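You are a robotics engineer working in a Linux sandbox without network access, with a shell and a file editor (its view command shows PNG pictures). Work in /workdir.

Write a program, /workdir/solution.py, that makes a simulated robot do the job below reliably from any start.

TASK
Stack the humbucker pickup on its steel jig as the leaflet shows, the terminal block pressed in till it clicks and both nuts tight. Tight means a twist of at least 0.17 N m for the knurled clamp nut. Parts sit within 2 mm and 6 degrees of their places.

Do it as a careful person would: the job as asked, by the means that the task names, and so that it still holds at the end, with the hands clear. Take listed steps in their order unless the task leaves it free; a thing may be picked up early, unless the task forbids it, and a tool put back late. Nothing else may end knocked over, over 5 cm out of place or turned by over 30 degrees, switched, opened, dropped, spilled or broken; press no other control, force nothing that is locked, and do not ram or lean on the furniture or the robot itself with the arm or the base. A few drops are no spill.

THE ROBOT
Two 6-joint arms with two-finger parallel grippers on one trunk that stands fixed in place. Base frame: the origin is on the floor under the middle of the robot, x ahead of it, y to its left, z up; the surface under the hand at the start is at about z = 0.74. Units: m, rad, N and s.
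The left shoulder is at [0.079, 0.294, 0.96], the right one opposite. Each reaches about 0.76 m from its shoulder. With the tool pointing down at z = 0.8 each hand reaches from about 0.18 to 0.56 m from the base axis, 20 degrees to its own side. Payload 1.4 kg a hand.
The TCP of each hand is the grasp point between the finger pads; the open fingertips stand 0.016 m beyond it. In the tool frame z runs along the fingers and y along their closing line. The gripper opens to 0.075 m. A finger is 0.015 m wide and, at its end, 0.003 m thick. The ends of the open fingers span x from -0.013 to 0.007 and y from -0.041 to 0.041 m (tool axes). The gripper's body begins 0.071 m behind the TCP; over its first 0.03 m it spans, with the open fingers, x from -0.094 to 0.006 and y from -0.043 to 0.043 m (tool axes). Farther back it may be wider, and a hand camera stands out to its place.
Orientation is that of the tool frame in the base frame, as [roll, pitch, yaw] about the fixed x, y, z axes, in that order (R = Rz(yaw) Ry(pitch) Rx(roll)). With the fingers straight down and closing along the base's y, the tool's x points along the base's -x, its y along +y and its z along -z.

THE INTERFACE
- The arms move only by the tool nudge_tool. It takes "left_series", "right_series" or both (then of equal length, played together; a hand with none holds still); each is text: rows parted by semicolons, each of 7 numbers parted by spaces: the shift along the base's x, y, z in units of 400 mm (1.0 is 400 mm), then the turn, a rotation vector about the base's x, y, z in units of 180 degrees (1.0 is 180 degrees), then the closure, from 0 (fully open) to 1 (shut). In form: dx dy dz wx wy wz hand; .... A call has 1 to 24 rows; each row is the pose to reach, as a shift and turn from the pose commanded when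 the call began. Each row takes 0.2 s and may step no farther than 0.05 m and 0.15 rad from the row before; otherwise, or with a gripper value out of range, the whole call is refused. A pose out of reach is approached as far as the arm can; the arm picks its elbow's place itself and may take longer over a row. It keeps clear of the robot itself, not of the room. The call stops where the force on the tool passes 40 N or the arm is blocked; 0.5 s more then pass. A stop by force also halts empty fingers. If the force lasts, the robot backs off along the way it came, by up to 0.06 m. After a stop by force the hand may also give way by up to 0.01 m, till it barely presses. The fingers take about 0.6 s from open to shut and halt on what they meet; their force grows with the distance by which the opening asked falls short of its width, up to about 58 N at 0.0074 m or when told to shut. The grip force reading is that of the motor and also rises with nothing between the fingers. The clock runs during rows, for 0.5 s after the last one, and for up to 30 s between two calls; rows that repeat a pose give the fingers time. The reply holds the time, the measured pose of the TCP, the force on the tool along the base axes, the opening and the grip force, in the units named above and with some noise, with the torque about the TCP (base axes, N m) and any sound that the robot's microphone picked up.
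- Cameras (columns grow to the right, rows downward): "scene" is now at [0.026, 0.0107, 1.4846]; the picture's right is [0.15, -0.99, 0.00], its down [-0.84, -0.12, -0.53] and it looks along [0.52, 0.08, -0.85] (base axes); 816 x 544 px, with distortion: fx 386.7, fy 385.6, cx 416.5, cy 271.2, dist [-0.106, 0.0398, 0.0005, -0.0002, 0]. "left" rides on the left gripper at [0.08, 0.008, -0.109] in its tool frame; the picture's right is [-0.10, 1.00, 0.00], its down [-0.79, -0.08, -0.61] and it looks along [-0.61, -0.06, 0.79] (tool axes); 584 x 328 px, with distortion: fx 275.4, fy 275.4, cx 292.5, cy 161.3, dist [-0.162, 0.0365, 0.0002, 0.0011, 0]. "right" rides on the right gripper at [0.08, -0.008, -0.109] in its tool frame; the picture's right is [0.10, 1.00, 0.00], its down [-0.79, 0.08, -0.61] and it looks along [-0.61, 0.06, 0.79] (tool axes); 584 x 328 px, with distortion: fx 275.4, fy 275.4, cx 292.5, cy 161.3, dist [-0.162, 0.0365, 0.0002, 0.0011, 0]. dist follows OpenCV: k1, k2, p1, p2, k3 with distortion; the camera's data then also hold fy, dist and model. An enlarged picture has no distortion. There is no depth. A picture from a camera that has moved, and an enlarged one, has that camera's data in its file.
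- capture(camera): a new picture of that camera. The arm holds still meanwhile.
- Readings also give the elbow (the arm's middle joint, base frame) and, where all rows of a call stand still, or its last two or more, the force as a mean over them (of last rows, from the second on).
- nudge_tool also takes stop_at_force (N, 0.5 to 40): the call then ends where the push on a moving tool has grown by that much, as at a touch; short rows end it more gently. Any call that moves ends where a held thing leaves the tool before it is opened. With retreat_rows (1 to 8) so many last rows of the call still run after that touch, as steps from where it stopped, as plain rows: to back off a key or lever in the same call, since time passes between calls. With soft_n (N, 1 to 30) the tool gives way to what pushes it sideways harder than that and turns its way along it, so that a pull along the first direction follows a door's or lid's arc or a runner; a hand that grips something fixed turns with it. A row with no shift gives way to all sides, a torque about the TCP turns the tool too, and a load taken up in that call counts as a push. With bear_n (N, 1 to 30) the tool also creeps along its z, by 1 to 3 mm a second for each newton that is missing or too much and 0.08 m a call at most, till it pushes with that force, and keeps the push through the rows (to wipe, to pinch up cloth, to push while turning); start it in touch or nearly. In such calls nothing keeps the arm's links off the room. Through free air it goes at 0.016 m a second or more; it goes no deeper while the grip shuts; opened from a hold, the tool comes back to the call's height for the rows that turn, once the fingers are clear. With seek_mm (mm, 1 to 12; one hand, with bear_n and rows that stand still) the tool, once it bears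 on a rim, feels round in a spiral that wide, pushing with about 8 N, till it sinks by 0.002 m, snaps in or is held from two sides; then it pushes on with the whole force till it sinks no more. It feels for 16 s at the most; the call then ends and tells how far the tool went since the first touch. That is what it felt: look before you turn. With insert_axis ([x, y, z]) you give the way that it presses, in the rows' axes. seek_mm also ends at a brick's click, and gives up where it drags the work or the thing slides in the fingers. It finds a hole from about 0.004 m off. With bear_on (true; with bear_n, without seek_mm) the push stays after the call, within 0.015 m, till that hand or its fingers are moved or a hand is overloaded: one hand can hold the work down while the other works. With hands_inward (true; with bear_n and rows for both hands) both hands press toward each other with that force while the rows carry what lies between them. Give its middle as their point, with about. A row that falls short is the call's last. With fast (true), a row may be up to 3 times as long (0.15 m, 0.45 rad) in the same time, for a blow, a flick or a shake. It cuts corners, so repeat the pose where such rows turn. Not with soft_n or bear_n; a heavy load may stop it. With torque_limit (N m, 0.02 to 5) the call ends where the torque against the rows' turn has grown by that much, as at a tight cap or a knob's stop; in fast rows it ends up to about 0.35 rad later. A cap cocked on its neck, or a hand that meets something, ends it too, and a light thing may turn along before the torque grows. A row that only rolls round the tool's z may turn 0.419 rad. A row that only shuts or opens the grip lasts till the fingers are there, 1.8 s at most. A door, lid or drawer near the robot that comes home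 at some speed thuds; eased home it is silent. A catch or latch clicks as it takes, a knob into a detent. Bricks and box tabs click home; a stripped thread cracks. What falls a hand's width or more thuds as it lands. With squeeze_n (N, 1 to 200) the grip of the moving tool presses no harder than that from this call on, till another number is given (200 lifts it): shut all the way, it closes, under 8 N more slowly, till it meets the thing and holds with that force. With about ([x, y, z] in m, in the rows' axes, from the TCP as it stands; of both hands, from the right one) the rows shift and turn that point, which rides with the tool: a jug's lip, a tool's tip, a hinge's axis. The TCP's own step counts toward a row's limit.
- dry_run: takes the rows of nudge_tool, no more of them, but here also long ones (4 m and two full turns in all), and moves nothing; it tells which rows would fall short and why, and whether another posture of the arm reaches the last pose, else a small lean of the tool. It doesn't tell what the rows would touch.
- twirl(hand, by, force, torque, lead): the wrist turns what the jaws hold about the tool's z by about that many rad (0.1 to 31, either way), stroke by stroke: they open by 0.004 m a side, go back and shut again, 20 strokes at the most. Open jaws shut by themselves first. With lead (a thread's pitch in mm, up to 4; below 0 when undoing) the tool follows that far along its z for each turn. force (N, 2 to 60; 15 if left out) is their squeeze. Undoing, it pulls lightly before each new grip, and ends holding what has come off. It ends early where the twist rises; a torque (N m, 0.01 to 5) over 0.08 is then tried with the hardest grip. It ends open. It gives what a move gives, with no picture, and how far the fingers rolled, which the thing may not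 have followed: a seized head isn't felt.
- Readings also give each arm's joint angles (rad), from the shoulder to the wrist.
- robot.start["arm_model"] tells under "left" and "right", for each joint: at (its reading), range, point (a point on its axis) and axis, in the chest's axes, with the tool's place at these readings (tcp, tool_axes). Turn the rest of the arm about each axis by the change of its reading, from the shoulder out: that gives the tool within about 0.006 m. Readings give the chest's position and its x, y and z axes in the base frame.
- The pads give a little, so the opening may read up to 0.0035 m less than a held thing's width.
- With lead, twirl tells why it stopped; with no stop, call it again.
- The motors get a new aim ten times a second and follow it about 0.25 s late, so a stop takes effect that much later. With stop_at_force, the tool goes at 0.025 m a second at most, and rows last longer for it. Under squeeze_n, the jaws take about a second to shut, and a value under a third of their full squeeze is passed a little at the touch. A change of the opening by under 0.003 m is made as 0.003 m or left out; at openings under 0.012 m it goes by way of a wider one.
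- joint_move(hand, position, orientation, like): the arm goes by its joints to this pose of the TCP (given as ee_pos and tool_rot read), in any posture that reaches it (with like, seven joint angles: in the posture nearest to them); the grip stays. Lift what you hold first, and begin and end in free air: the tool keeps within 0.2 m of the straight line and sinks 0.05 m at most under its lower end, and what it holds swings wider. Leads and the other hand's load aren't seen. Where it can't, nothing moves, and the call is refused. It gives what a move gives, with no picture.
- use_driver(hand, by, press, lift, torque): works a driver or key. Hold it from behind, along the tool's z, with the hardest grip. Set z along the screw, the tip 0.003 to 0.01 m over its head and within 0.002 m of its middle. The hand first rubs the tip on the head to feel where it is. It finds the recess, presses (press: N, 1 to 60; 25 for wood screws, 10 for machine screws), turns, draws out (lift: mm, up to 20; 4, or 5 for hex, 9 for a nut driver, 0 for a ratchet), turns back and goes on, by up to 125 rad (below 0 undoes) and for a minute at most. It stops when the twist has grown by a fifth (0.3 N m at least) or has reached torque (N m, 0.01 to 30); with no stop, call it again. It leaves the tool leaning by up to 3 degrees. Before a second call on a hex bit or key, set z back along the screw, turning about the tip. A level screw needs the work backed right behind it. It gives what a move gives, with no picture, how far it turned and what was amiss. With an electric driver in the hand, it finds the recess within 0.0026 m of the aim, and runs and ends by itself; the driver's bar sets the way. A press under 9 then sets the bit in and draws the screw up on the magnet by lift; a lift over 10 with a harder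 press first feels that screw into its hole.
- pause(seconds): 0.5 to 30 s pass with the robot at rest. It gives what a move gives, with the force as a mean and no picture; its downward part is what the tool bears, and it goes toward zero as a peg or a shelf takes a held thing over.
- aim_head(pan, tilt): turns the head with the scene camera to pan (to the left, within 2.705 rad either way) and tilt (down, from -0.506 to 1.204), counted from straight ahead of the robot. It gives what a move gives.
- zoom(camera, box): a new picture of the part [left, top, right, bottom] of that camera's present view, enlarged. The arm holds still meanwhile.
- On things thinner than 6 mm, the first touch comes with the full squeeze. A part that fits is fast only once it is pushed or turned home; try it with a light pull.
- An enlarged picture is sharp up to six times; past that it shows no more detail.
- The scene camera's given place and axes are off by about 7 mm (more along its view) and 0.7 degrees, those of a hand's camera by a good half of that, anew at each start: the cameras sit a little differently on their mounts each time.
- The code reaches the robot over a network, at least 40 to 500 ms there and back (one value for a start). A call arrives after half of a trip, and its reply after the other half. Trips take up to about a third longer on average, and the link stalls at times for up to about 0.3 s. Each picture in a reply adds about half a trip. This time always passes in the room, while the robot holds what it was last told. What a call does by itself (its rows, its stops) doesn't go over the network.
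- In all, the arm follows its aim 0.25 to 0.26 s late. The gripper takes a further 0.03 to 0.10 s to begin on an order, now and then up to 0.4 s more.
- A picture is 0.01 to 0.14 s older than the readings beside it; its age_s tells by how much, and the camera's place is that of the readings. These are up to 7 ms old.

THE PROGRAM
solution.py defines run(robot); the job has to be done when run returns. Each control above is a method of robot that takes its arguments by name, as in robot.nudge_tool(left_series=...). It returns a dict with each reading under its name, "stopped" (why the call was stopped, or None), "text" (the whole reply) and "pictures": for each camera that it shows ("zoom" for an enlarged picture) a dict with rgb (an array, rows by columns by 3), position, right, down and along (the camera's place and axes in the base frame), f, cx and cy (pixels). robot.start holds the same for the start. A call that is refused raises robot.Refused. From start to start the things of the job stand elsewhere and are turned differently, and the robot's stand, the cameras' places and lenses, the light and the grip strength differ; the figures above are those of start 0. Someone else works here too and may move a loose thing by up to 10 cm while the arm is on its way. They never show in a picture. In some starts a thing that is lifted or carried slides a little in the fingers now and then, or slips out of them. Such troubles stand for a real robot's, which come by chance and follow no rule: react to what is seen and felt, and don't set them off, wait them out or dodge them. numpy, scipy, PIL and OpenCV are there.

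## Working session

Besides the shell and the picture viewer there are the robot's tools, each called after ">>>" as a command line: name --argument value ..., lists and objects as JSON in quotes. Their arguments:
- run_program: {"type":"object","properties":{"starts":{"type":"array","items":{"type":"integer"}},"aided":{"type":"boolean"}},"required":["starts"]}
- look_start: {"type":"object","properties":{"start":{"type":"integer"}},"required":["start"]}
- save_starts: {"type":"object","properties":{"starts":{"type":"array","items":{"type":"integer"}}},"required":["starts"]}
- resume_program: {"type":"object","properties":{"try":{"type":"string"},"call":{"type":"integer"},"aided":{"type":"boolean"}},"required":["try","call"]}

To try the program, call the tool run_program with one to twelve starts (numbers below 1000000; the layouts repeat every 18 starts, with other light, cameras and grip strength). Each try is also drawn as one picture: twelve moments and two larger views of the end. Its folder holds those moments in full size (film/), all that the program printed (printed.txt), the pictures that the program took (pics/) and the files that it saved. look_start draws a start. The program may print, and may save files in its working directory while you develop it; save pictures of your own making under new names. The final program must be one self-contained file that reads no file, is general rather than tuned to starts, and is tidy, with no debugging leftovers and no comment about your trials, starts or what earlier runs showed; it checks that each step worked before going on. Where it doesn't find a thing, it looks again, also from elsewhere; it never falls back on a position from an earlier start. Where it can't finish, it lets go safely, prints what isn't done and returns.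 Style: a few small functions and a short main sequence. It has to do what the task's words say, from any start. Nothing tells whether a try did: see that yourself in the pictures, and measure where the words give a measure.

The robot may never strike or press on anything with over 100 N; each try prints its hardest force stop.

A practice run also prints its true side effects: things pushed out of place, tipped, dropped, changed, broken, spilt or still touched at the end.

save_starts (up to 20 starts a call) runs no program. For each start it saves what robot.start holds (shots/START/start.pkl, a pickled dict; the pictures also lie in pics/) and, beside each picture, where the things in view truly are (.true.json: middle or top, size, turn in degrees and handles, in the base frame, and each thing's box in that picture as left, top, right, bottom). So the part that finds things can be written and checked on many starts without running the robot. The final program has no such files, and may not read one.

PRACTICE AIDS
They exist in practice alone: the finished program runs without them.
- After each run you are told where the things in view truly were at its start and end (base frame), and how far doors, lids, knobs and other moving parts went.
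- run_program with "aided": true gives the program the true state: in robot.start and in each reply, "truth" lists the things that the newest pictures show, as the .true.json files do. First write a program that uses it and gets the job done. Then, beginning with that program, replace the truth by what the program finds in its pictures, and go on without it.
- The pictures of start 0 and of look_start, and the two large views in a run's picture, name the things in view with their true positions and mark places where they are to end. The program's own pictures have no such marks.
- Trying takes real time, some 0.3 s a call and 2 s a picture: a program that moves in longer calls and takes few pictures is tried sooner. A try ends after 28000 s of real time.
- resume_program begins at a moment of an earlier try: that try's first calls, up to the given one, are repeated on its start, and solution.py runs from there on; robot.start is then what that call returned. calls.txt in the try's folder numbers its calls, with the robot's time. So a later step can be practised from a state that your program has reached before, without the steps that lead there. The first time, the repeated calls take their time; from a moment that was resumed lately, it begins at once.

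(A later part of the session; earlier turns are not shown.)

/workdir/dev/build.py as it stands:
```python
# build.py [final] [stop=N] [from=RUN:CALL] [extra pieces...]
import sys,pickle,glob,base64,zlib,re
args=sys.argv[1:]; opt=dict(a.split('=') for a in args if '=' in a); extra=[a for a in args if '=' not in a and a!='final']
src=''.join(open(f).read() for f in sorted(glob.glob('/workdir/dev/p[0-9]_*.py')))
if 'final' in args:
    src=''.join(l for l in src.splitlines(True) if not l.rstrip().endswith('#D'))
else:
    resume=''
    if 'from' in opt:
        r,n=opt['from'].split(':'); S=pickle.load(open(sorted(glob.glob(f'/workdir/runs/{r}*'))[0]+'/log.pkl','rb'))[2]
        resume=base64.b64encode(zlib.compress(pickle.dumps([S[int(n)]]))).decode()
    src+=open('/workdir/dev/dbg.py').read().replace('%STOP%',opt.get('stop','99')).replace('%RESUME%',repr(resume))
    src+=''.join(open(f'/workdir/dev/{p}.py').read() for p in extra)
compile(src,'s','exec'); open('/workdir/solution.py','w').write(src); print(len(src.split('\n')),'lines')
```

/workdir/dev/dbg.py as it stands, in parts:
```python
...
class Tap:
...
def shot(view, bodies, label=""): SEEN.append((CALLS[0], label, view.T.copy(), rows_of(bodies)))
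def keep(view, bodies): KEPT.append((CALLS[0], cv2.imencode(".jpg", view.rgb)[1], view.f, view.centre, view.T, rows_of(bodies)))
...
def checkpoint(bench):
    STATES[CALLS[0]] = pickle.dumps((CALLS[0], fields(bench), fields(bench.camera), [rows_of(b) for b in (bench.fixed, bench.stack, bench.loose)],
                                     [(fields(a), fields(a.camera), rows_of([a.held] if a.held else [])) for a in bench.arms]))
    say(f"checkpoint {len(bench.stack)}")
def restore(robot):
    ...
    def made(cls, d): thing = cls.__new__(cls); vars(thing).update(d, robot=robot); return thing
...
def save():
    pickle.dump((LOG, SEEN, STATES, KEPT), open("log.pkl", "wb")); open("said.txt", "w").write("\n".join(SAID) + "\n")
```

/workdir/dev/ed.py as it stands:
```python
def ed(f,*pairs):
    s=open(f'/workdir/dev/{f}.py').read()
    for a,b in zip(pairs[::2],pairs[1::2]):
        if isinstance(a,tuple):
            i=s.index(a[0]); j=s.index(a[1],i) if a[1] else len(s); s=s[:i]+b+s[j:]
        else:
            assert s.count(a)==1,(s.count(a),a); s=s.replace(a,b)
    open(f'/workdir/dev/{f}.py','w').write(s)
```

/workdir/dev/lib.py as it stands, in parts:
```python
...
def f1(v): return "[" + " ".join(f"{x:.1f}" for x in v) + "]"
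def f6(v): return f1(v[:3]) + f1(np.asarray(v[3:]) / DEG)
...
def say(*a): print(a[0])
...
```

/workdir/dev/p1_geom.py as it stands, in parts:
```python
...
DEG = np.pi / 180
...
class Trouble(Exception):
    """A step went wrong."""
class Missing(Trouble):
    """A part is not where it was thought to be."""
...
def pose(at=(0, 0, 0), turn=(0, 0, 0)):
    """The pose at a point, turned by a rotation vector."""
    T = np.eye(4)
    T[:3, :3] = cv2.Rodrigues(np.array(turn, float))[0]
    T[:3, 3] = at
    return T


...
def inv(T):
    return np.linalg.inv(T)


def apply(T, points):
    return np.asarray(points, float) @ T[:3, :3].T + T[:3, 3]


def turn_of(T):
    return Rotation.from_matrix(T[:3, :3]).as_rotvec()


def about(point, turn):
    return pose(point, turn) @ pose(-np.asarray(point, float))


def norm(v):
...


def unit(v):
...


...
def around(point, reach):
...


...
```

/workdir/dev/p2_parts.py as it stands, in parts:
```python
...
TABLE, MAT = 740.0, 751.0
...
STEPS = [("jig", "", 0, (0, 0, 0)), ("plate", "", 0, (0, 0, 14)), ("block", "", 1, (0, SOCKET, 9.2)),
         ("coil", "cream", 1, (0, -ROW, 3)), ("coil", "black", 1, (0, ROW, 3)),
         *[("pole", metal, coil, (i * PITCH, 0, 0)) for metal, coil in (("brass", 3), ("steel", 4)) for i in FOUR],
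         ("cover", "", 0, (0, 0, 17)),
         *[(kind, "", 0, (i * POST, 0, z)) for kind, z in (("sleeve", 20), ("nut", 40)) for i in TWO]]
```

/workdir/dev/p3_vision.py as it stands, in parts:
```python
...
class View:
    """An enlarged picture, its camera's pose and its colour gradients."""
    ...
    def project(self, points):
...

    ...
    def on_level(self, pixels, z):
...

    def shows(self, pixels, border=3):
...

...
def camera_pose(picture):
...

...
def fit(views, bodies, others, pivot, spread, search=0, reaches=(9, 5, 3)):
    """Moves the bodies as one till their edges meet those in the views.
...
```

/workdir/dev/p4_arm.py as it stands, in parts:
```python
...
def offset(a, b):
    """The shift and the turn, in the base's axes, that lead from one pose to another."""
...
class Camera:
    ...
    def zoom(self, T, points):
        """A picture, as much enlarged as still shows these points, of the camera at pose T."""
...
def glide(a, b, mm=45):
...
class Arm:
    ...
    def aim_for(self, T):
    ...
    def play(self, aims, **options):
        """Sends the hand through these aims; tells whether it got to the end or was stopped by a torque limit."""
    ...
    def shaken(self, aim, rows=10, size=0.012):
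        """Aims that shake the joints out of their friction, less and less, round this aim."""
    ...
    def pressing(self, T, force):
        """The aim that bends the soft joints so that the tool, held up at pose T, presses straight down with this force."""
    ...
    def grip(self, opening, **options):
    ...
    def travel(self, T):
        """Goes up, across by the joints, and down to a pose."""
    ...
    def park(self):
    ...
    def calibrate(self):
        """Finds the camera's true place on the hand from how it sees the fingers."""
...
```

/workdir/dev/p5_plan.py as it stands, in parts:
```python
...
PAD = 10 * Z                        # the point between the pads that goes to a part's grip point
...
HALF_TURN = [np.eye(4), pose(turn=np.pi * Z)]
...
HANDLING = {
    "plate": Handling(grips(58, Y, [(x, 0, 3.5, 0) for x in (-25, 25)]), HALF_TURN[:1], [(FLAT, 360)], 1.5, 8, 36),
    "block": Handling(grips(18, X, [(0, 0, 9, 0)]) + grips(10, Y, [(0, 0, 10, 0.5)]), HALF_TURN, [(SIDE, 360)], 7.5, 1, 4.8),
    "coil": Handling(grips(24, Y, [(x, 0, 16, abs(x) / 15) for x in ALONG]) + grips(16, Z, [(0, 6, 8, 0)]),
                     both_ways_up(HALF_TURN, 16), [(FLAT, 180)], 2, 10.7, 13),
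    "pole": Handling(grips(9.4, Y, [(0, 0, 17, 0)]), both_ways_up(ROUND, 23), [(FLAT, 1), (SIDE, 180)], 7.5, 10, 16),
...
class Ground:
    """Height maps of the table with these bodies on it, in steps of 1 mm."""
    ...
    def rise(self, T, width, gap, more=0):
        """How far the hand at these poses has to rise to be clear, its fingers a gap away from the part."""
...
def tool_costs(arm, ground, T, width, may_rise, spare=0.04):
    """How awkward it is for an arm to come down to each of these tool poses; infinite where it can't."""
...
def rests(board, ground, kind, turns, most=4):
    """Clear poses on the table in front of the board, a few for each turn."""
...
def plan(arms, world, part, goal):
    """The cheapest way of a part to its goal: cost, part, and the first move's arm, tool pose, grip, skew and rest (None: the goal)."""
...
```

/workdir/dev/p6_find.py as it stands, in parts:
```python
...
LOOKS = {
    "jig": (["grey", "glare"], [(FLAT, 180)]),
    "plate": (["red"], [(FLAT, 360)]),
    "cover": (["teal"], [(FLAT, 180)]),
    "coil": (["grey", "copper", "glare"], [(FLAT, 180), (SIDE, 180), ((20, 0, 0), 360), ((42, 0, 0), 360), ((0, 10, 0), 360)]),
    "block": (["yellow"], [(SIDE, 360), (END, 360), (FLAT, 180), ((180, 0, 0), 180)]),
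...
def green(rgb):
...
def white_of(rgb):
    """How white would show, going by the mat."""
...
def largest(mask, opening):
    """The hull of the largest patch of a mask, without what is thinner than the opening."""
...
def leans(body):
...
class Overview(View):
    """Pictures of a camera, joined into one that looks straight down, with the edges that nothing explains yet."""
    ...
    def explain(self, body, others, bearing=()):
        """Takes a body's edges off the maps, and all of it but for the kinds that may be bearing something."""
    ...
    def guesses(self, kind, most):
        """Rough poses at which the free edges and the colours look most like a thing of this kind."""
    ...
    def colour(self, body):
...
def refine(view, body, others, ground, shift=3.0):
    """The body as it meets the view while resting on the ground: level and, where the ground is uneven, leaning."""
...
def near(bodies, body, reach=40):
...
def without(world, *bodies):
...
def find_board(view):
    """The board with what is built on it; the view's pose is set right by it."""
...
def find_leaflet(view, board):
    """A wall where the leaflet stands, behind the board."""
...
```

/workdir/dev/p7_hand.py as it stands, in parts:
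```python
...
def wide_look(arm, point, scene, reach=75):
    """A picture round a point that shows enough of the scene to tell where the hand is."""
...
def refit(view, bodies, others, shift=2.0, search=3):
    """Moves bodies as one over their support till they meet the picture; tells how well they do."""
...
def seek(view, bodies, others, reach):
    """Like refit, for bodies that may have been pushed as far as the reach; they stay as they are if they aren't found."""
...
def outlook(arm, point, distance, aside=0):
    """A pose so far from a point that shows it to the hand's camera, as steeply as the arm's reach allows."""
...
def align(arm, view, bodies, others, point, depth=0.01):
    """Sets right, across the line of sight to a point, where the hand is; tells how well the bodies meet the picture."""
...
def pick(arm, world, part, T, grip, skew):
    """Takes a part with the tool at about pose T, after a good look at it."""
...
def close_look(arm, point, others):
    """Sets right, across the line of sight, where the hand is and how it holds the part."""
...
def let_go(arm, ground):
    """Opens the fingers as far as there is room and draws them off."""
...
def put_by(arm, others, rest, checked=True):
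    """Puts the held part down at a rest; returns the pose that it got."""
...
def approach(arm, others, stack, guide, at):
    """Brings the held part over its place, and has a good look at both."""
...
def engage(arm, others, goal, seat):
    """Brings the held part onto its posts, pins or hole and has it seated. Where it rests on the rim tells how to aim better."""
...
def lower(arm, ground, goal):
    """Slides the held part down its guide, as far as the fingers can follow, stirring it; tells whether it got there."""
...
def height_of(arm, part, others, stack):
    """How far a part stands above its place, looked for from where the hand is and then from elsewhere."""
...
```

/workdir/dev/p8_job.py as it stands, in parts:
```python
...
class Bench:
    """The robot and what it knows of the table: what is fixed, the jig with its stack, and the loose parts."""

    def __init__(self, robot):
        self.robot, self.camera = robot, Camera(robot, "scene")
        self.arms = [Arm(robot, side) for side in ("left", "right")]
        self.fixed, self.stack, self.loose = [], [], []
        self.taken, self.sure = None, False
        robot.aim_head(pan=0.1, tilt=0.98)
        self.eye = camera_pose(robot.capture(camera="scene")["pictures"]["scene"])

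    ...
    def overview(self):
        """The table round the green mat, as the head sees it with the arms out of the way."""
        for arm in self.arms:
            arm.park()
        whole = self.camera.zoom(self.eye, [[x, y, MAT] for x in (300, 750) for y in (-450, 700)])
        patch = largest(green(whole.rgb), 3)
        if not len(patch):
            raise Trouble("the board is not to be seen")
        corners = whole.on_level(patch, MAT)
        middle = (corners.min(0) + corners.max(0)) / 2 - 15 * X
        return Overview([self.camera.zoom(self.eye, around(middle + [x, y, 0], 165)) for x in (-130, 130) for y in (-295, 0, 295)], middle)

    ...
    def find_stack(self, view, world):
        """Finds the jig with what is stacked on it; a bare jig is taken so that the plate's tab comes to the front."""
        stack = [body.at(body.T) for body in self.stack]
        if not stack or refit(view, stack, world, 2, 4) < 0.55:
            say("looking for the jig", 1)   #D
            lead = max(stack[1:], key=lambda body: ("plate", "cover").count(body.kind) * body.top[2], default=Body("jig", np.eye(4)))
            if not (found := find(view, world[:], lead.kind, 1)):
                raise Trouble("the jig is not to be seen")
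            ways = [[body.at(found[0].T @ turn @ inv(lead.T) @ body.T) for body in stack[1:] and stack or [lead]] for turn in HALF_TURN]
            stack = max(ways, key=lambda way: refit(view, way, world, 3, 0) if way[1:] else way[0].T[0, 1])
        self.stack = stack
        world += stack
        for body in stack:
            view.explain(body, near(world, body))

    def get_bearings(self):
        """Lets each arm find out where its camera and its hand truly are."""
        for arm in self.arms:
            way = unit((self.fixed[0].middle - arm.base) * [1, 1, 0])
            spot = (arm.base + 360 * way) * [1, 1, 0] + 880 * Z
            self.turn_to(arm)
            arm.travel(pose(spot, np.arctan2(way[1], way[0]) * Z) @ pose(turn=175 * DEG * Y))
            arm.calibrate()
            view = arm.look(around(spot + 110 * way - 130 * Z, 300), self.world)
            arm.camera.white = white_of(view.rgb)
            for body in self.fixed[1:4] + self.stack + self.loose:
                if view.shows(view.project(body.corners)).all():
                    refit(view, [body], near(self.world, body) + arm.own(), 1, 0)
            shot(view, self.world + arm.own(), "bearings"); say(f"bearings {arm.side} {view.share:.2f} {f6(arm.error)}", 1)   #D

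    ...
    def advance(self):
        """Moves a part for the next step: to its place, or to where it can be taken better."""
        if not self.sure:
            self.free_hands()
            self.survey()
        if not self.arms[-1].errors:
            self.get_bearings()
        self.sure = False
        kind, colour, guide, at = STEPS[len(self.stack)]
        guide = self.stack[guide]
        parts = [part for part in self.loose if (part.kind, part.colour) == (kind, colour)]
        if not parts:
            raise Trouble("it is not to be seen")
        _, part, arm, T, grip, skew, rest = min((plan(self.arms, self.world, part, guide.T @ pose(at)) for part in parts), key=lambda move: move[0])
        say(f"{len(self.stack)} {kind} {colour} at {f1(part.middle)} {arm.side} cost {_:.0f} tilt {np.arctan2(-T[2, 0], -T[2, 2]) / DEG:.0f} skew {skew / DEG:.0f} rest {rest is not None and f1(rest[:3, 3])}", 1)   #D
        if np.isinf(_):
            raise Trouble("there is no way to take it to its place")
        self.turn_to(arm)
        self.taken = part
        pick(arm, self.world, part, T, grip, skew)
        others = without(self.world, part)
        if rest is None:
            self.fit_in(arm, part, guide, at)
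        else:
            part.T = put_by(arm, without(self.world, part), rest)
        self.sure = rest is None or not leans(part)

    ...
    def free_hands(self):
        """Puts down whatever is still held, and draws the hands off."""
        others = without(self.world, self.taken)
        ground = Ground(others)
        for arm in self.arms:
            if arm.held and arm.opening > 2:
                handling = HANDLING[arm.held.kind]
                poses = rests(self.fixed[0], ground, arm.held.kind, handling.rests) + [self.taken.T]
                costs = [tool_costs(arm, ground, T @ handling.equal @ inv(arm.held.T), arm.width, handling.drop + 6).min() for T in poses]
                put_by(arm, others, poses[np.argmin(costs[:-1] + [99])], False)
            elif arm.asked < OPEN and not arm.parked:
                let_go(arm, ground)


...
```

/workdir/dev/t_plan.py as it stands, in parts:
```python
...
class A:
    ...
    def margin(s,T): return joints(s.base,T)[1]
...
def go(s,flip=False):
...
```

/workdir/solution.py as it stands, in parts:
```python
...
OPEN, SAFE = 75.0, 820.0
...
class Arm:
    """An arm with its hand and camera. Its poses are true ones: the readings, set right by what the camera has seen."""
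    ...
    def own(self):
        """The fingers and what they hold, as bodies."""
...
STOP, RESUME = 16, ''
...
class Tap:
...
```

```bash
cd /workdir/dev; export OMP_NUM_THREADS=1 OPENBLAS_NUM_THREADS=1; rm p8_job.py; cat > p8_nut.py <<'E'


# ---------------------------------------------------------------- screwing the nuts on

def sweep(arm, ground, T, nut):
    """The tool poses that the arm can turn through from pose T round the axis of a nut's pose: backward, and forward."""
    ways = [np.array([about(nut[:3, 3], sense * a * nut[:3, 2]) @ T for a in np.arange(0, 5.5, 0.125)]) for sense in (1, -1)]
    return [list(way[:np.argmin((arm.margin(way) > 0.08) & (ground.rise(way, 25, 7) < 3))]) for way in ways]


def stroke(arm, ground, nut):
    """The tool poses of a long forward stroke on a nut, with the wrist as nearly over it as may be."""
    yaw, strokes = np.arctan2(*(nut[:3, 3] - arm.base)[1::-1]), []
    for tilt in range(15, 51, 5):
        T = pose(apply(nut, 10 * Z), yaw * Z) @ pose(turn=(180 - tilt) * DEG * Y) @ pose(-PAD)
        back, forth = sweep(arm, ground, T, nut)
        strokes.append((min(len(back), 13) + min(len(forth), 13) - tilt / 5, back[12:0:-1] + forth[:13]))
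    return max(strokes, key=lambda found: found[0])[1]


def start_thread(arm, ground, goal):
    """Turns the held nut back and then onto its thread; tells whether it withstands a light pull."""
    nut = arm.tool @ arm.held.T
    back, forth = sweep(arm, ground, arm.tool, pose(nut[:3, 3] - goal[:3, 3]) @ goal)
    way = back + back[::-1] + forth
    for part in (back, back[::-1] + forth):
        arm.play([arm.pressing(T, 3) for T in part])
        say(f" thread {len(part)} miss {f6(offset(goal, arm.tool @ arm.held.T))} F {arm.reply[arm.side + '_contact_force']} M {arm.reply[arm.side + '_moment']}", 1)   #D
    close_look(arm, nut[:3, 3], arm.others)   #D
    say(f" seen {f6(offset(goal, arm.tool @ arm.held.T))}", 1)   #D
    T = arm.tool
    arm.play(arm.shaken(arm.pressing(T, -3), 6))
    rose = (arm.tool - T)[2, 3]
    say(f" pull {f6(offset(T, arm.tool))}", 1)   #D
    close_look(arm, nut[:3, 3], arm.others)   #D
    say(f" seen {f6(offset(goal, arm.tool @ arm.held.T))}", 1)   #D
    arm.play(arm.shaken(arm.pressing(T, 1.5), 6))
    say(f" back {f6(offset(T, arm.tool))}", 1)   #D
    return True


def nut_height(arm, nut, goal, others):
    """Looks at a nut between the open fingers; its pose is set right."""
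    view = arm.view(around(nut.middle, 40))
    s = align(arm, view, others + [nut], arm.own(), nut.middle)
    motion, share = fit([view], [nut], others + arm.own(), nut.T, [0.15, 0.15, 1, 0.005, 0.005, 0.005], 1)
    off = offset(goal, motion @ nut.T)
    nut.T = goal @ pose(off[2] * Z)
    shot(view, others + [nut] + arm.own(), "nut"); say(f"  nut {s:.2f} {share:.2f} h {off[2]:.2f} {f6(off)} err {f6(arm.error)}")   #D
    return off[2]


def tighten(arm, nut, goal, others):
    ground = Ground(others)
    way = stroke(arm, ground, nut.T)
    arm.asked = 39
    arm.travel(pose(25 * Z) @ way[0])
    wide_look(arm, nut.middle, others, 100)
    nut.T = goal @ pose(height_of(arm, nut.at(goal), others, others[-1:]) * Z)
    stops = 0
    for n in range(40):
        way = stroke(arm, ground, nut.T)
        for _ in range(3):
            arm.go(way[0], mm=8)
            height = nut_height(arm, nut, goal, others)
            if norm(offset(way[0], arm.tool)[:3]) < 3:
                break
        arm.grip(0, squeeze_n=12)
        r0, M0, w = arm.read, arm.reply[arm.side + '_moment'], arm.opening
        done = arm.play([arm.pressing(T, 1.5) for T in way[1:]], torque_limit=0.15)
        say(f" stroke {n} of {len(way)} h {height:.2f} w {w:.1f} {arm.opening:.1f} turned {turn_of(arm.read @ inv(r0))[2] / DEG:.0f} pad {f1(apply(arm.tool, PAD) - nut.T[:3, 3])} M {M0} {arm.reply[arm.side + '_moment']} F {arm.reply[arm.side + '_contact_force']}", n < 3 or not done)   #D
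        if not done and height < 1.2 or height < 0.1 and (stops := stops + 1) > 2:
            break
        arm.grip(39)
        at = np.argmin([norm(offset(T, arm.tool)[3:]) for T in way])
        arm.play([arm.aim_for(T) for T in way[at::-1]])
    arm.grip(39)
    at = np.argmin([norm(offset(T, arm.tool)[3:]) for T in way])
    arm.go(way[len(way) // 2], [arm.aim_for(T) for T in way[at:len(way) // 2:-1]])
    nut_height(arm, nut, goal, others)
    arm.go(way[len(way) // 2])
    arm.grip(0, squeeze_n=200)
    r0, a0 = arm.read, arm.aim
    for k in range(1, 16):
        a = 0.015 * k
        arm.play([about(apply(arm.aim @ inv(arm.tool) @ nut.T, 0 * Z), -0.005 * j * Z) @ arm.aim for j in (1, 2, 3, 3, 3)])
        say(f" twist {a / DEG:.1f} read {turn_of(arm.read @ inv(r0))[2] / DEG:.1f} M {arm.reply[arm.side + '_moment']} F {arm.reply[arm.side + '_contact_force']} {arm.heard}")   #D
    arm.grip(39)
    arm.play(glide(arm.aim, pose(28 * Z) @ arm.aim, 8))
E
cat > p9_job.py <<'E'


# ---------------------------------------------------------------- the job

class Bench:
    """The robot and what it knows of the table: what is fixed, the jig with its stack, and the loose parts."""

    def __init__(self, robot):
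        self.robot, self.camera = robot, Camera(robot, "scene")
        self.arms = [Arm(robot, side) for side in ("left", "right")]
        self.fixed, self.stack, self.loose = [], [], []
        self.taken, self.missed, self.sure = None, [], False
        robot.aim_head(pan=0.1, tilt=0.98)
        self.eye = camera_pose(robot.capture(camera="scene")["pictures"]["scene"])

    @property
    def world(self):
        return self.fixed + self.stack + self.loose

    def goal(self, step):
        _, _, guide, at = STEPS[step]
        return self.stack[guide].T @ pose(at)

    def survey(self):
        """Finds everything anew, as the head sees it with the arms out of the way."""
        for arm in self.arms:
            arm.park()
        whole = self.camera.zoom(self.eye, [[x, y, MAT] for x in (300, 750) for y in (-450, 700)])
        if not len(patch := largest(green(whole.rgb), 3)):
            raise Trouble("the board is not to be seen")
        corners = whole.on_level(patch, MAT)
        view = Overview(self.camera, self.eye, (corners.min(0) + corners.max(0)) / 2 - 15 * X)
        if not (board := find_board(view)):
            raise Trouble("the board is not to be seen")
        self.fixed, self.loose = board + find_leaflet(view, board[0]), []
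        for body in self.fixed:
            view.explain(body, [])
        self.find_stack(view)
        self.find_loose(view)

    def find_stack(self, view):
        """Finds the jig with what is stacked on it; a bare jig is taken so that the plate's tab comes to the front."""
        if self.stack[1:]:
            share = seek(view, self.stack, self.fixed, 25)
            say(f"stack {share:.2f}", 1)   #D
            for body in self.stack:
                view.explain(body, near(self.world, body))
        elif found := find(view, self.fixed[:], "jig", 1):
            self.stack = [max((found[0].at(found[0].T @ turn) for turn in HALF_TURN), key=lambda jig: jig.T[0, 1])]
        else:
            raise Trouble("the jig is not to be seen")

    def find_loose(self, view):
        """Finds the parts that are still to be stacked and aren't known; where the hand has missed one, there is none."""
        lacking = Counter(step[:2] for step in STEPS[len(self.stack):]) - Counter((part.kind, part.colour) for part in self.loose)
        for kind in LOOKS:
            if count := sum(n for (of, _), n in lacking.items() if of == kind):
                missed = [part.middle for part in self.missed if part.kind == kind]
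                self.loose += find(view, self.world, kind, count, missed)
        say("survey " + " ".join(f"{b.kind[:2]}{b.colour[:1]}{getattr(b, 'score', 0):.2f}" for b in self.loose), 1); keep(view, self.world)   #D

    def look_round(self, arm):
        """Looks with a hand's camera for the parts that the head doesn't see, also on the stack."""
        middle = self.stack[0].middle + np.sign(arm.base[1]) * 100 * Y
        self.turn_to(arm)
        arm.asked = OPEN
        arm.travel(outlook(arm, middle, 220))
        wide_look(arm, middle, self.world, 300)
        view = Overview(arm.camera, arm.tool @ arm.mount, middle)
        for body in self.world + arm.own():
            view.explain(body, near(self.world, body), ("plate", "coil", "cover") if body in self.stack else ())
        self.find_loose(view)

    def get_bearings(self, arm):
        """Lets an arm find out where its camera and its hand truly are."""
        way = unit((self.fixed[0].middle - arm.base) * [1, 1, 0])
        spot = (arm.base + 360 * way) * [1, 1, 0] + 880 * Z
        self.turn_to(arm)
        arm.travel(pose(spot, np.arctan2(way[1], way[0]) * Z) @ pose(turn=175 * DEG * Y))
        arm.calibrate()
        view = wide_look(arm, spot + 110 * way - 130 * Z, self.world, 300)
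        arm.camera.white = white_of(view.rgb)
        for body in self.fixed[1:4] + self.stack + self.loose:
            if view.shows(view.project(body.corners)).all():
                refit(view, [body], near(self.world, body) + arm.own(), 1, 0)
        shot(view, self.world + arm.own(), "bearings"); say(f"bearings {arm.side} {view.share:.2f} {f6(arm.error)}")   #D

    def turn_to(self, arm):
        for other in without(self.arms, arm):
            other.park()

    def wanted(self):
        """The loose parts that would do for the next step; one that is stuck over its place goes first."""
        step = len(self.stack)
        for arm in [*self.arms, None]:
            if parts := [part for part in self.loose if (part.kind, part.colour) == STEPS[step][:2]]:
                return [part for part in parts if norm((part.T - self.goal(step))[:2, 3]) < 2] or parts
            if arm:
                self.look_round(arm)
        self.missed = []
        raise Trouble("it is not to be seen")

    def place(self):
        """Brings a part for the next step to its place, by way of the table where the first grip can't take it there."""
        step = len(self.stack)
        for _ in range(5):
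            plans = [plan(self.arms, self.world, part, self.goal(step)) for part in self.wanted()]
            cost, self.taken, arm, T, grip, skew, rest = min(plans, key=lambda move: move[0])
            say(f"{step} {self.taken.kind} {self.taken.colour} at {f1(self.taken.middle)} {arm.side} cost {cost:.0f} tilt {np.arctan2(-T[2, 0], -T[2, 2]) / DEG:.0f} skew {skew / DEG:.0f} rest {rest is not None and f1(rest[:3, 3])}", rest is not None or step in (1, 3, 5, 13, 14, 16, 17))   #D
            if np.isinf(cost):
                raise Missing("there is no way to take it to its place")
            self.turn_to(arm)
            pick(arm, self.world, self.taken, T, grip, skew)
            self.missed = []
            if rest is not None:
                self.taken.T = put_by(arm, without(self.world, self.taken), rest)
                if leans(self.taken):
                    self.survey()
            elif self.fit_in(arm, self.taken, step):
                return
        raise Trouble("it doesn't get to its place")

    def fit_in(self, arm, part, step):
        """Puts the held part in its place, and sees whether it is there."""
        others, arm.heard = without(self.world, part), ""
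        arm.others = others   #D
        approach(arm, others, self.stack, self.stack[STEPS[step][2]], STEPS[step][3])
        try:
            engage(arm, others, self.goal(step), {"block": press_home, "nut": start_thread}.get(part.kind, lower))
        except Trouble:
            if arm.opening > 2:     # else it has slipped out, maybe into its place
                raise
        let_go(arm, Ground(others))
        part.T = self.goal(step)
        height = height_of(arm, part, others, self.stack)
        if height > 2 and part.kind != "nut":
            part.T = part.T @ pose(height * Z)
            return False
        self.loose.remove(part)
        self.stack.append(part)
        return True

    def screw_down(self):
        """Tightens the nut that has just been put on, with the arm that turns it best."""
        nut, goal = self.stack[-1], self.goal(len(self.stack) - 1)
        others = without(self.world, nut)
        arm = max(self.arms, key=lambda arm: len(stroke(arm, Ground(others), goal)) - arm.parked)
        self.turn_to(arm)
        tighten(arm, nut, goal, others)

    def free_hands(self):
        """Puts down whatever is still held, and draws the hands off."""
        others = without(self.world, self.taken)
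        ground = Ground(others)
        for arm in self.arms:
            if arm.held and arm.opening > 2:
                handling = HANDLING[arm.held.kind]
                poses = rests(self.fixed[0], ground, arm.held.kind, handling.rests) + [self.taken.T]
                costs = [tool_costs(arm, ground, T @ handling.equal @ inv(arm.held.T), arm.width, handling.drop + 6).min() for T in poses]
                put_by(arm, others, poses[np.argmin(costs[:-1] + [99])], False)
            elif arm.asked < OPEN and not arm.parked:
                let_go(arm, ground)
            arm.park()

    def insist(self, name, work, tries=8):
        """Does a piece of work; after any trouble it frees the hands, looks at everything anew and tries again."""
        for _ in range(tries):
            try:
                checkpoint(self, name)   #D
                if not self.sure:
                    self.free_hands()
                    self.survey()
                for arm in self.arms:
                    if not arm.errors:
                        self.get_bearings(arm)
                work()
            except (Trouble, self.robot.Refused) as trouble:
                say(f"TROUBLE {name}: {trouble}", 1); self.count = getattr(self, "count", 0) + 1; assert self.count < 7   #D
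                self.sure = False
                self.missed += [self.taken] * isinstance(trouble, Missing)
                for arm in self.arms:
                    arm.failures += [arm.tool] * (not arm.parked)
            else:
                self.sure = True
                for arm in self.arms:
                    arm.failures = []
                return True
        return False


def run(robot):
    robot = Tap(robot)   #D
    bench = restore(robot) or Bench(robot)
    try:
        if bench.stack and bench.stack[-1].kind == "nut" and bench.doing == "tighten":
            bench.insist("tighten", bench.screw_down)
        for kind, colour, *_ in STEPS[max(1, len(bench.stack)):STOP]:
            if not bench.insist(kind, bench.place) or kind == "nut" and not bench.insist("tighten", bench.screw_down):
                print("Not done", kind)
                break
        checkpoint(bench, "end")
        bench.free_hands()
    finally:
        save()
E
python - <<'E'
from ed import ed
ed('p1_geom','import cv2\n','from collections import Counter\n\nimport cv2\n')
ed('p6_find',
 '''def find(view, world, kind, count):
    """Adds to the world the things of a kind that the view shows best, as many as are asked for at most."""
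    ground, found = Ground(world), []
    bodies = [body for guess in view.guesses(kind, 2 + 2 * count) for body in refine(view, guess, near(world, guess), ground)]
''','''def find(view, world, kind, count, empty=()):
    """The things of a kind that the view shows best, as many as are asked for at most, and none at the empty spots."""
    ground, found = Ground(world), []
    bodies = [body for guess in view.guesses(kind, 2 + 2 * count) for body in refine(view, guess, near(world, guess), ground)
              if all(norm(body.middle - spot) > 10 for spot in empty)]
''',
 '        world.append(best)\n        found.append(best)\n','        world, found = world + [best], found + [best]\n')
ed('p9_job','self.fixed[:], "jig"','self.fixed, "jig"')
ed('dbg','def checkpoint(bench):\n','def checkpoint(bench, name):\n    bench.doing = name\n',
 '"held", "taken")','"held", "taken", "missed", "others")',
 'say(f"checkpoint {len(bench.stack)}")','say(f"checkpoint {len(bench.stack)} {name}")',
 'bench.arms, bench.taken = [], None','bench.arms, bench.taken, bench.missed, bench.doing, bench.count = [], None, [], getattr(bench, "doing", ""), 0',
 'arm = made(Arm, d); ','arm = made(Arm, {"failures": [], **d}); ',
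 '''if r.get("stopped") or any(w in r.get("text", "").lower() for w in ("sound", "heard", "click", "thud", "crack", "out of reach")):
                say(f"  ! {r.get('stopped')} {extra}", 1)''','''if r.get("stopped") or r.get("heard") or "out of reach" in r["text"]:
                say(f"  ! {r.get('stopped') or extra} {r.get('heard', '')}"[:170], 1)''')
E
cat t_find.py | head -40; cat t_plan.py | head -40
```

```text
from lib import *
import sys,time
COUNTS={'jig':1,'plate':1,'cover':1,'coil':2,'block':1,'nut':2,'sleeve':2,'pole':8}
NAMES={'jig':'potting jig','plate':'pickup base plate','cover':'pickup cover','coil':'pickup coil','nut':'knurled clamp nut','sleeve':'clamp sleeve','pole':'pole piece'}
def go(s):
    t0=time.time(); d,ps=survey(s); T=truth(s)
    pl=[t for t in T if t['name']=='pickup base plate'][0]['centre']; mid=np.array([pl[0]*1000+80,pl[1]*1000-220,751])
    v=Overview([View(p,camera_pose(p)) for p in ps],mid); W=find_board(v); L=find_leaflet(v,W[0]); W+=L
    for b in W: v.explain(b,[])
    out=f'{s} '
    for k,n in COUNTS.items():
        t=time.time(); F=find(v,W,k,n)
        off=W[0].T[:3,3]-[pl[0]*1000+94,pl[1]*1000-220,751]; G=pose([pl[0]*1000+94,pl[1]*1000-220,751],-np.pi/2*Z)@inv(W[0].T)
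        out+=f'|{k[:2]} '+' '.join(f'{b.score*100:.0f}'+(f'{b.colour[0]}{b.val*100:.0f}' if b.kind=='coil' else b.colour[:1]) for b in F)+(f' ({F[-1].second*100:.0f})' if F else '')+(' MISSING' if len(F)<n else '')+(f' {time.time()-t:.0f}s' if 't' in sys.argv else '')
    bad=[]; crops=[]
    for t in T:
        k=[k for k,n in NAMES.items() if n==t['name']]
        if k:
            e=min([apply(G,b.middle)-1000*np.array(t['centre']) for b in W if b.kind==k[0]]+[np.ones(3)*99],key=norm)
            if norm(e)>3: crops.append(v.project(apply(inv(G),1000*np.array(t['centre']))).astype(int)); bad.append(f"{k[0]}{[int(1000*c) for c in t['centre']]}t{t['tilt']}{f1(e)}")
    print(out,f'{time.time()-t0:.0f}s',*bad,sep='  ',flush=True)
    pickle.dump([(b.kind,b.T,b.shape.solids if b.kind=='leaflet' else b.colour) for b in W],open(f'/tmp/w{s}.pkl','wb'))
    im=cv2.resize(v.rgb,None,fx=2,fy=2,interpolation=cv2.INTER_CUBIC)
    for b in W[4:]: draw(v,[b],near(W,b),2,im)
    Image.fromarray(im).save(f'/tmp/f{s}.png'); pickle.dump((v.rgb,v.f,v.centre,v.T),open(f'/tmp/v{s}.pkl','wb'))
    return [cv2.putText(np.ascontiguousarray(im[max(0,2*y-140):2*y+140,max(0,2*x-140):2*x+140]),str(s),(2,14),0,.5,(255,255,0)) for x,y in crops]
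if __name__=='__main__':
    from multiprocessing import Pool
    cv2.setNumThreads(1)
    with Pool(2) as p: ims=sum(p.map(go,[int(a) for a in sys.argv[1:] if a.isdigit()] or range(18),1),[])
    if ims: sheet(ims[:21],min(7,len(ims)),'/tmp/a.png')
from lib import *
import sys,time
class A:
    parked=False
    def __init__(s,y): s.base=np.array([60,y,960.]); s.side='L' if y>0 else 'R'
    def margin(s,T): return joints(s.base,T)[1]
def world(s):
    return [Body(k,T,Shape(c,step=20)) if k=='leaflet' else Body(k,T,colour=c) for k,T,c in pickle.load(open(f'/workdir/dev/worlds/w{s}.pkl','rb'))]
def tilt(T): return f'{np.arctan2(-T[2,0],-T[2,2])/DEG:.0f}'+(f'/{np.arcsin(T[2,1])/DEG:.0f}' if abs(T[2,1])>.1 else '')
def cost(arms,W,b,goal):
    return plan(arms,W,b,goal)[0]
def go(s,flip=False):
    arms=[A(300),A(-300)]; W=world(s); jig=[b for b in W if b.kind=='jig'][0]; t0=time.time()
    pl=[t for t in truth(s) if t['name']=='pickup base plate'][0]['centre']; G=pose([pl[0]*1000+94,pl[1]*1000-220,751],-np.pi/2*Z)@inv(W[0].T)
    for b in W: b.T=G@b.T
    if (jig.T[0,1]<0)!=flip: jig.T=jig.T@HALF_TURN[1]
    done=[jig]; out=f'{s}{"f" if flip else ""}: '
    for kind,col,gd,at in STEPS[1:]:
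        goal=done[gd].T@pose(at); part=min([b for b in W if b.kind==kind and b.colour==col and b not in done],key=lambda b:cost(arms,W,b,goal)); txt=kind[:2]+col[:1]
        for n in range(4):
            plan.cost,_,arm,T,g,skew,rest=plan(arms,W,part,goal)
            if np.isinf(plan.cost): txt+=f' FAIL{f1(part.middle)}{f1(part.T[:3,0])}'; break
            txt+=f' {arm.side}{tilt(T)}'+(f's{skew/DEG:.0f}' if skew else '')+(f'c{plan.cost:.0f}' if n==0 else '')
            if rest is None:
                txt+='>'+tilt(grip_costs(arms,Ground(without(W,part)),kind,goal,HANDLING[kind].drop)[1][arms.index(arm),g])
                break
            side=on_its_side(part); part.T=rest
            if side: part.T=about(part.middle,-part.T[:3,0]*42*DEG)@part.T; part.T[2,3]+=740-part.corners[:,2].min(); txt+='T'
        part.T=goal; done.append(part)
        if n or 'FAIL' in txt or plan.cost>6: out+=txt+' | '
    return out+f'{time.time()-t0:.0f}s'
if __name__=='__main__':
    from multiprocessing import Pool
    with Pool(2) as p: print(*p.starmap(go,[(int(a.rstrip('f')),'f' in a) for a in sys.argv[1:]] or [(s,False) for s in range(18)],1),sep='\n')
```

```bash
cd /workdir/dev; export OMP_NUM_THREADS=1 OPENBLAS_NUM_THREADS=1; python - <<'E'
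from ed import ed
ed('t_find','v=Overview([View(p,camera_pose(p)) for p in ps],mid)','''vs=[View(p,camera_pose(p)) for p in ps]; cam=type('C',(),{'zoom':lambda s,T,P:vs.pop(0)})(); v=Overview(cam,vs[0].T,mid)''','F=find(v,W,k,n)','F=find(v,W,k,n); W+=F')
ed('t_plan','parked=False','parked=False; failures=[]')
E
python t_find.py 0 8 | cut -c1-250; python t_plan.py 0 2 4 7 8 12 | cut -c1-420
```

```text
0 |ji 76 (17)|pl 75 (6)|co 95 (4)|co 78b-7 55c25 (25)|bl 65 (28)|nu 93 92 (28)|sl 81 65 (23)|po 82b 82b 73b 72b 66s 52s 49s 41s (29)  18s
8 |ji 33 (19)|pl 74 (6)|co 91 (5)|co 47c22 40b-3 (21)|bl 77 (24)|nu 93 86 (20)|sl 88 86 (19)|po 85b 75s 73b 71s 68s 66b 55s 43b (26)  19s
0: bl L35c19 L-30>60 | pos R0c17 R-30>60 | 19s
2: bl R30c20 R-30>59 | 12s
4: bl L10c16 L-35>55 | pos R50c17 L20>20 | co R50c12>50 | sl L45c6>45 | nu R52c9>52 | 16s
7: bl L30c18 L-35>55 | coc L45s-35c33T L5>5 | cob L10/-37c11>10 | pob L50c16 L-0>0 | pob R50/-10c17 R0>-0 | pos L5c17 L-30>60 | co L50c9>50 | 31s
8: bl L-0c17 L-35>57 | pob R6c17 R-25>63 | 16s
12: bl L-15c19 L-30>61 | coc L40c24T L5>9 | 11s
```

```bash
cd /workdir/dev; python build.py; python -m pyflakes ../solution.py 2>/dev/null | head
```

```text
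1696 lines
```

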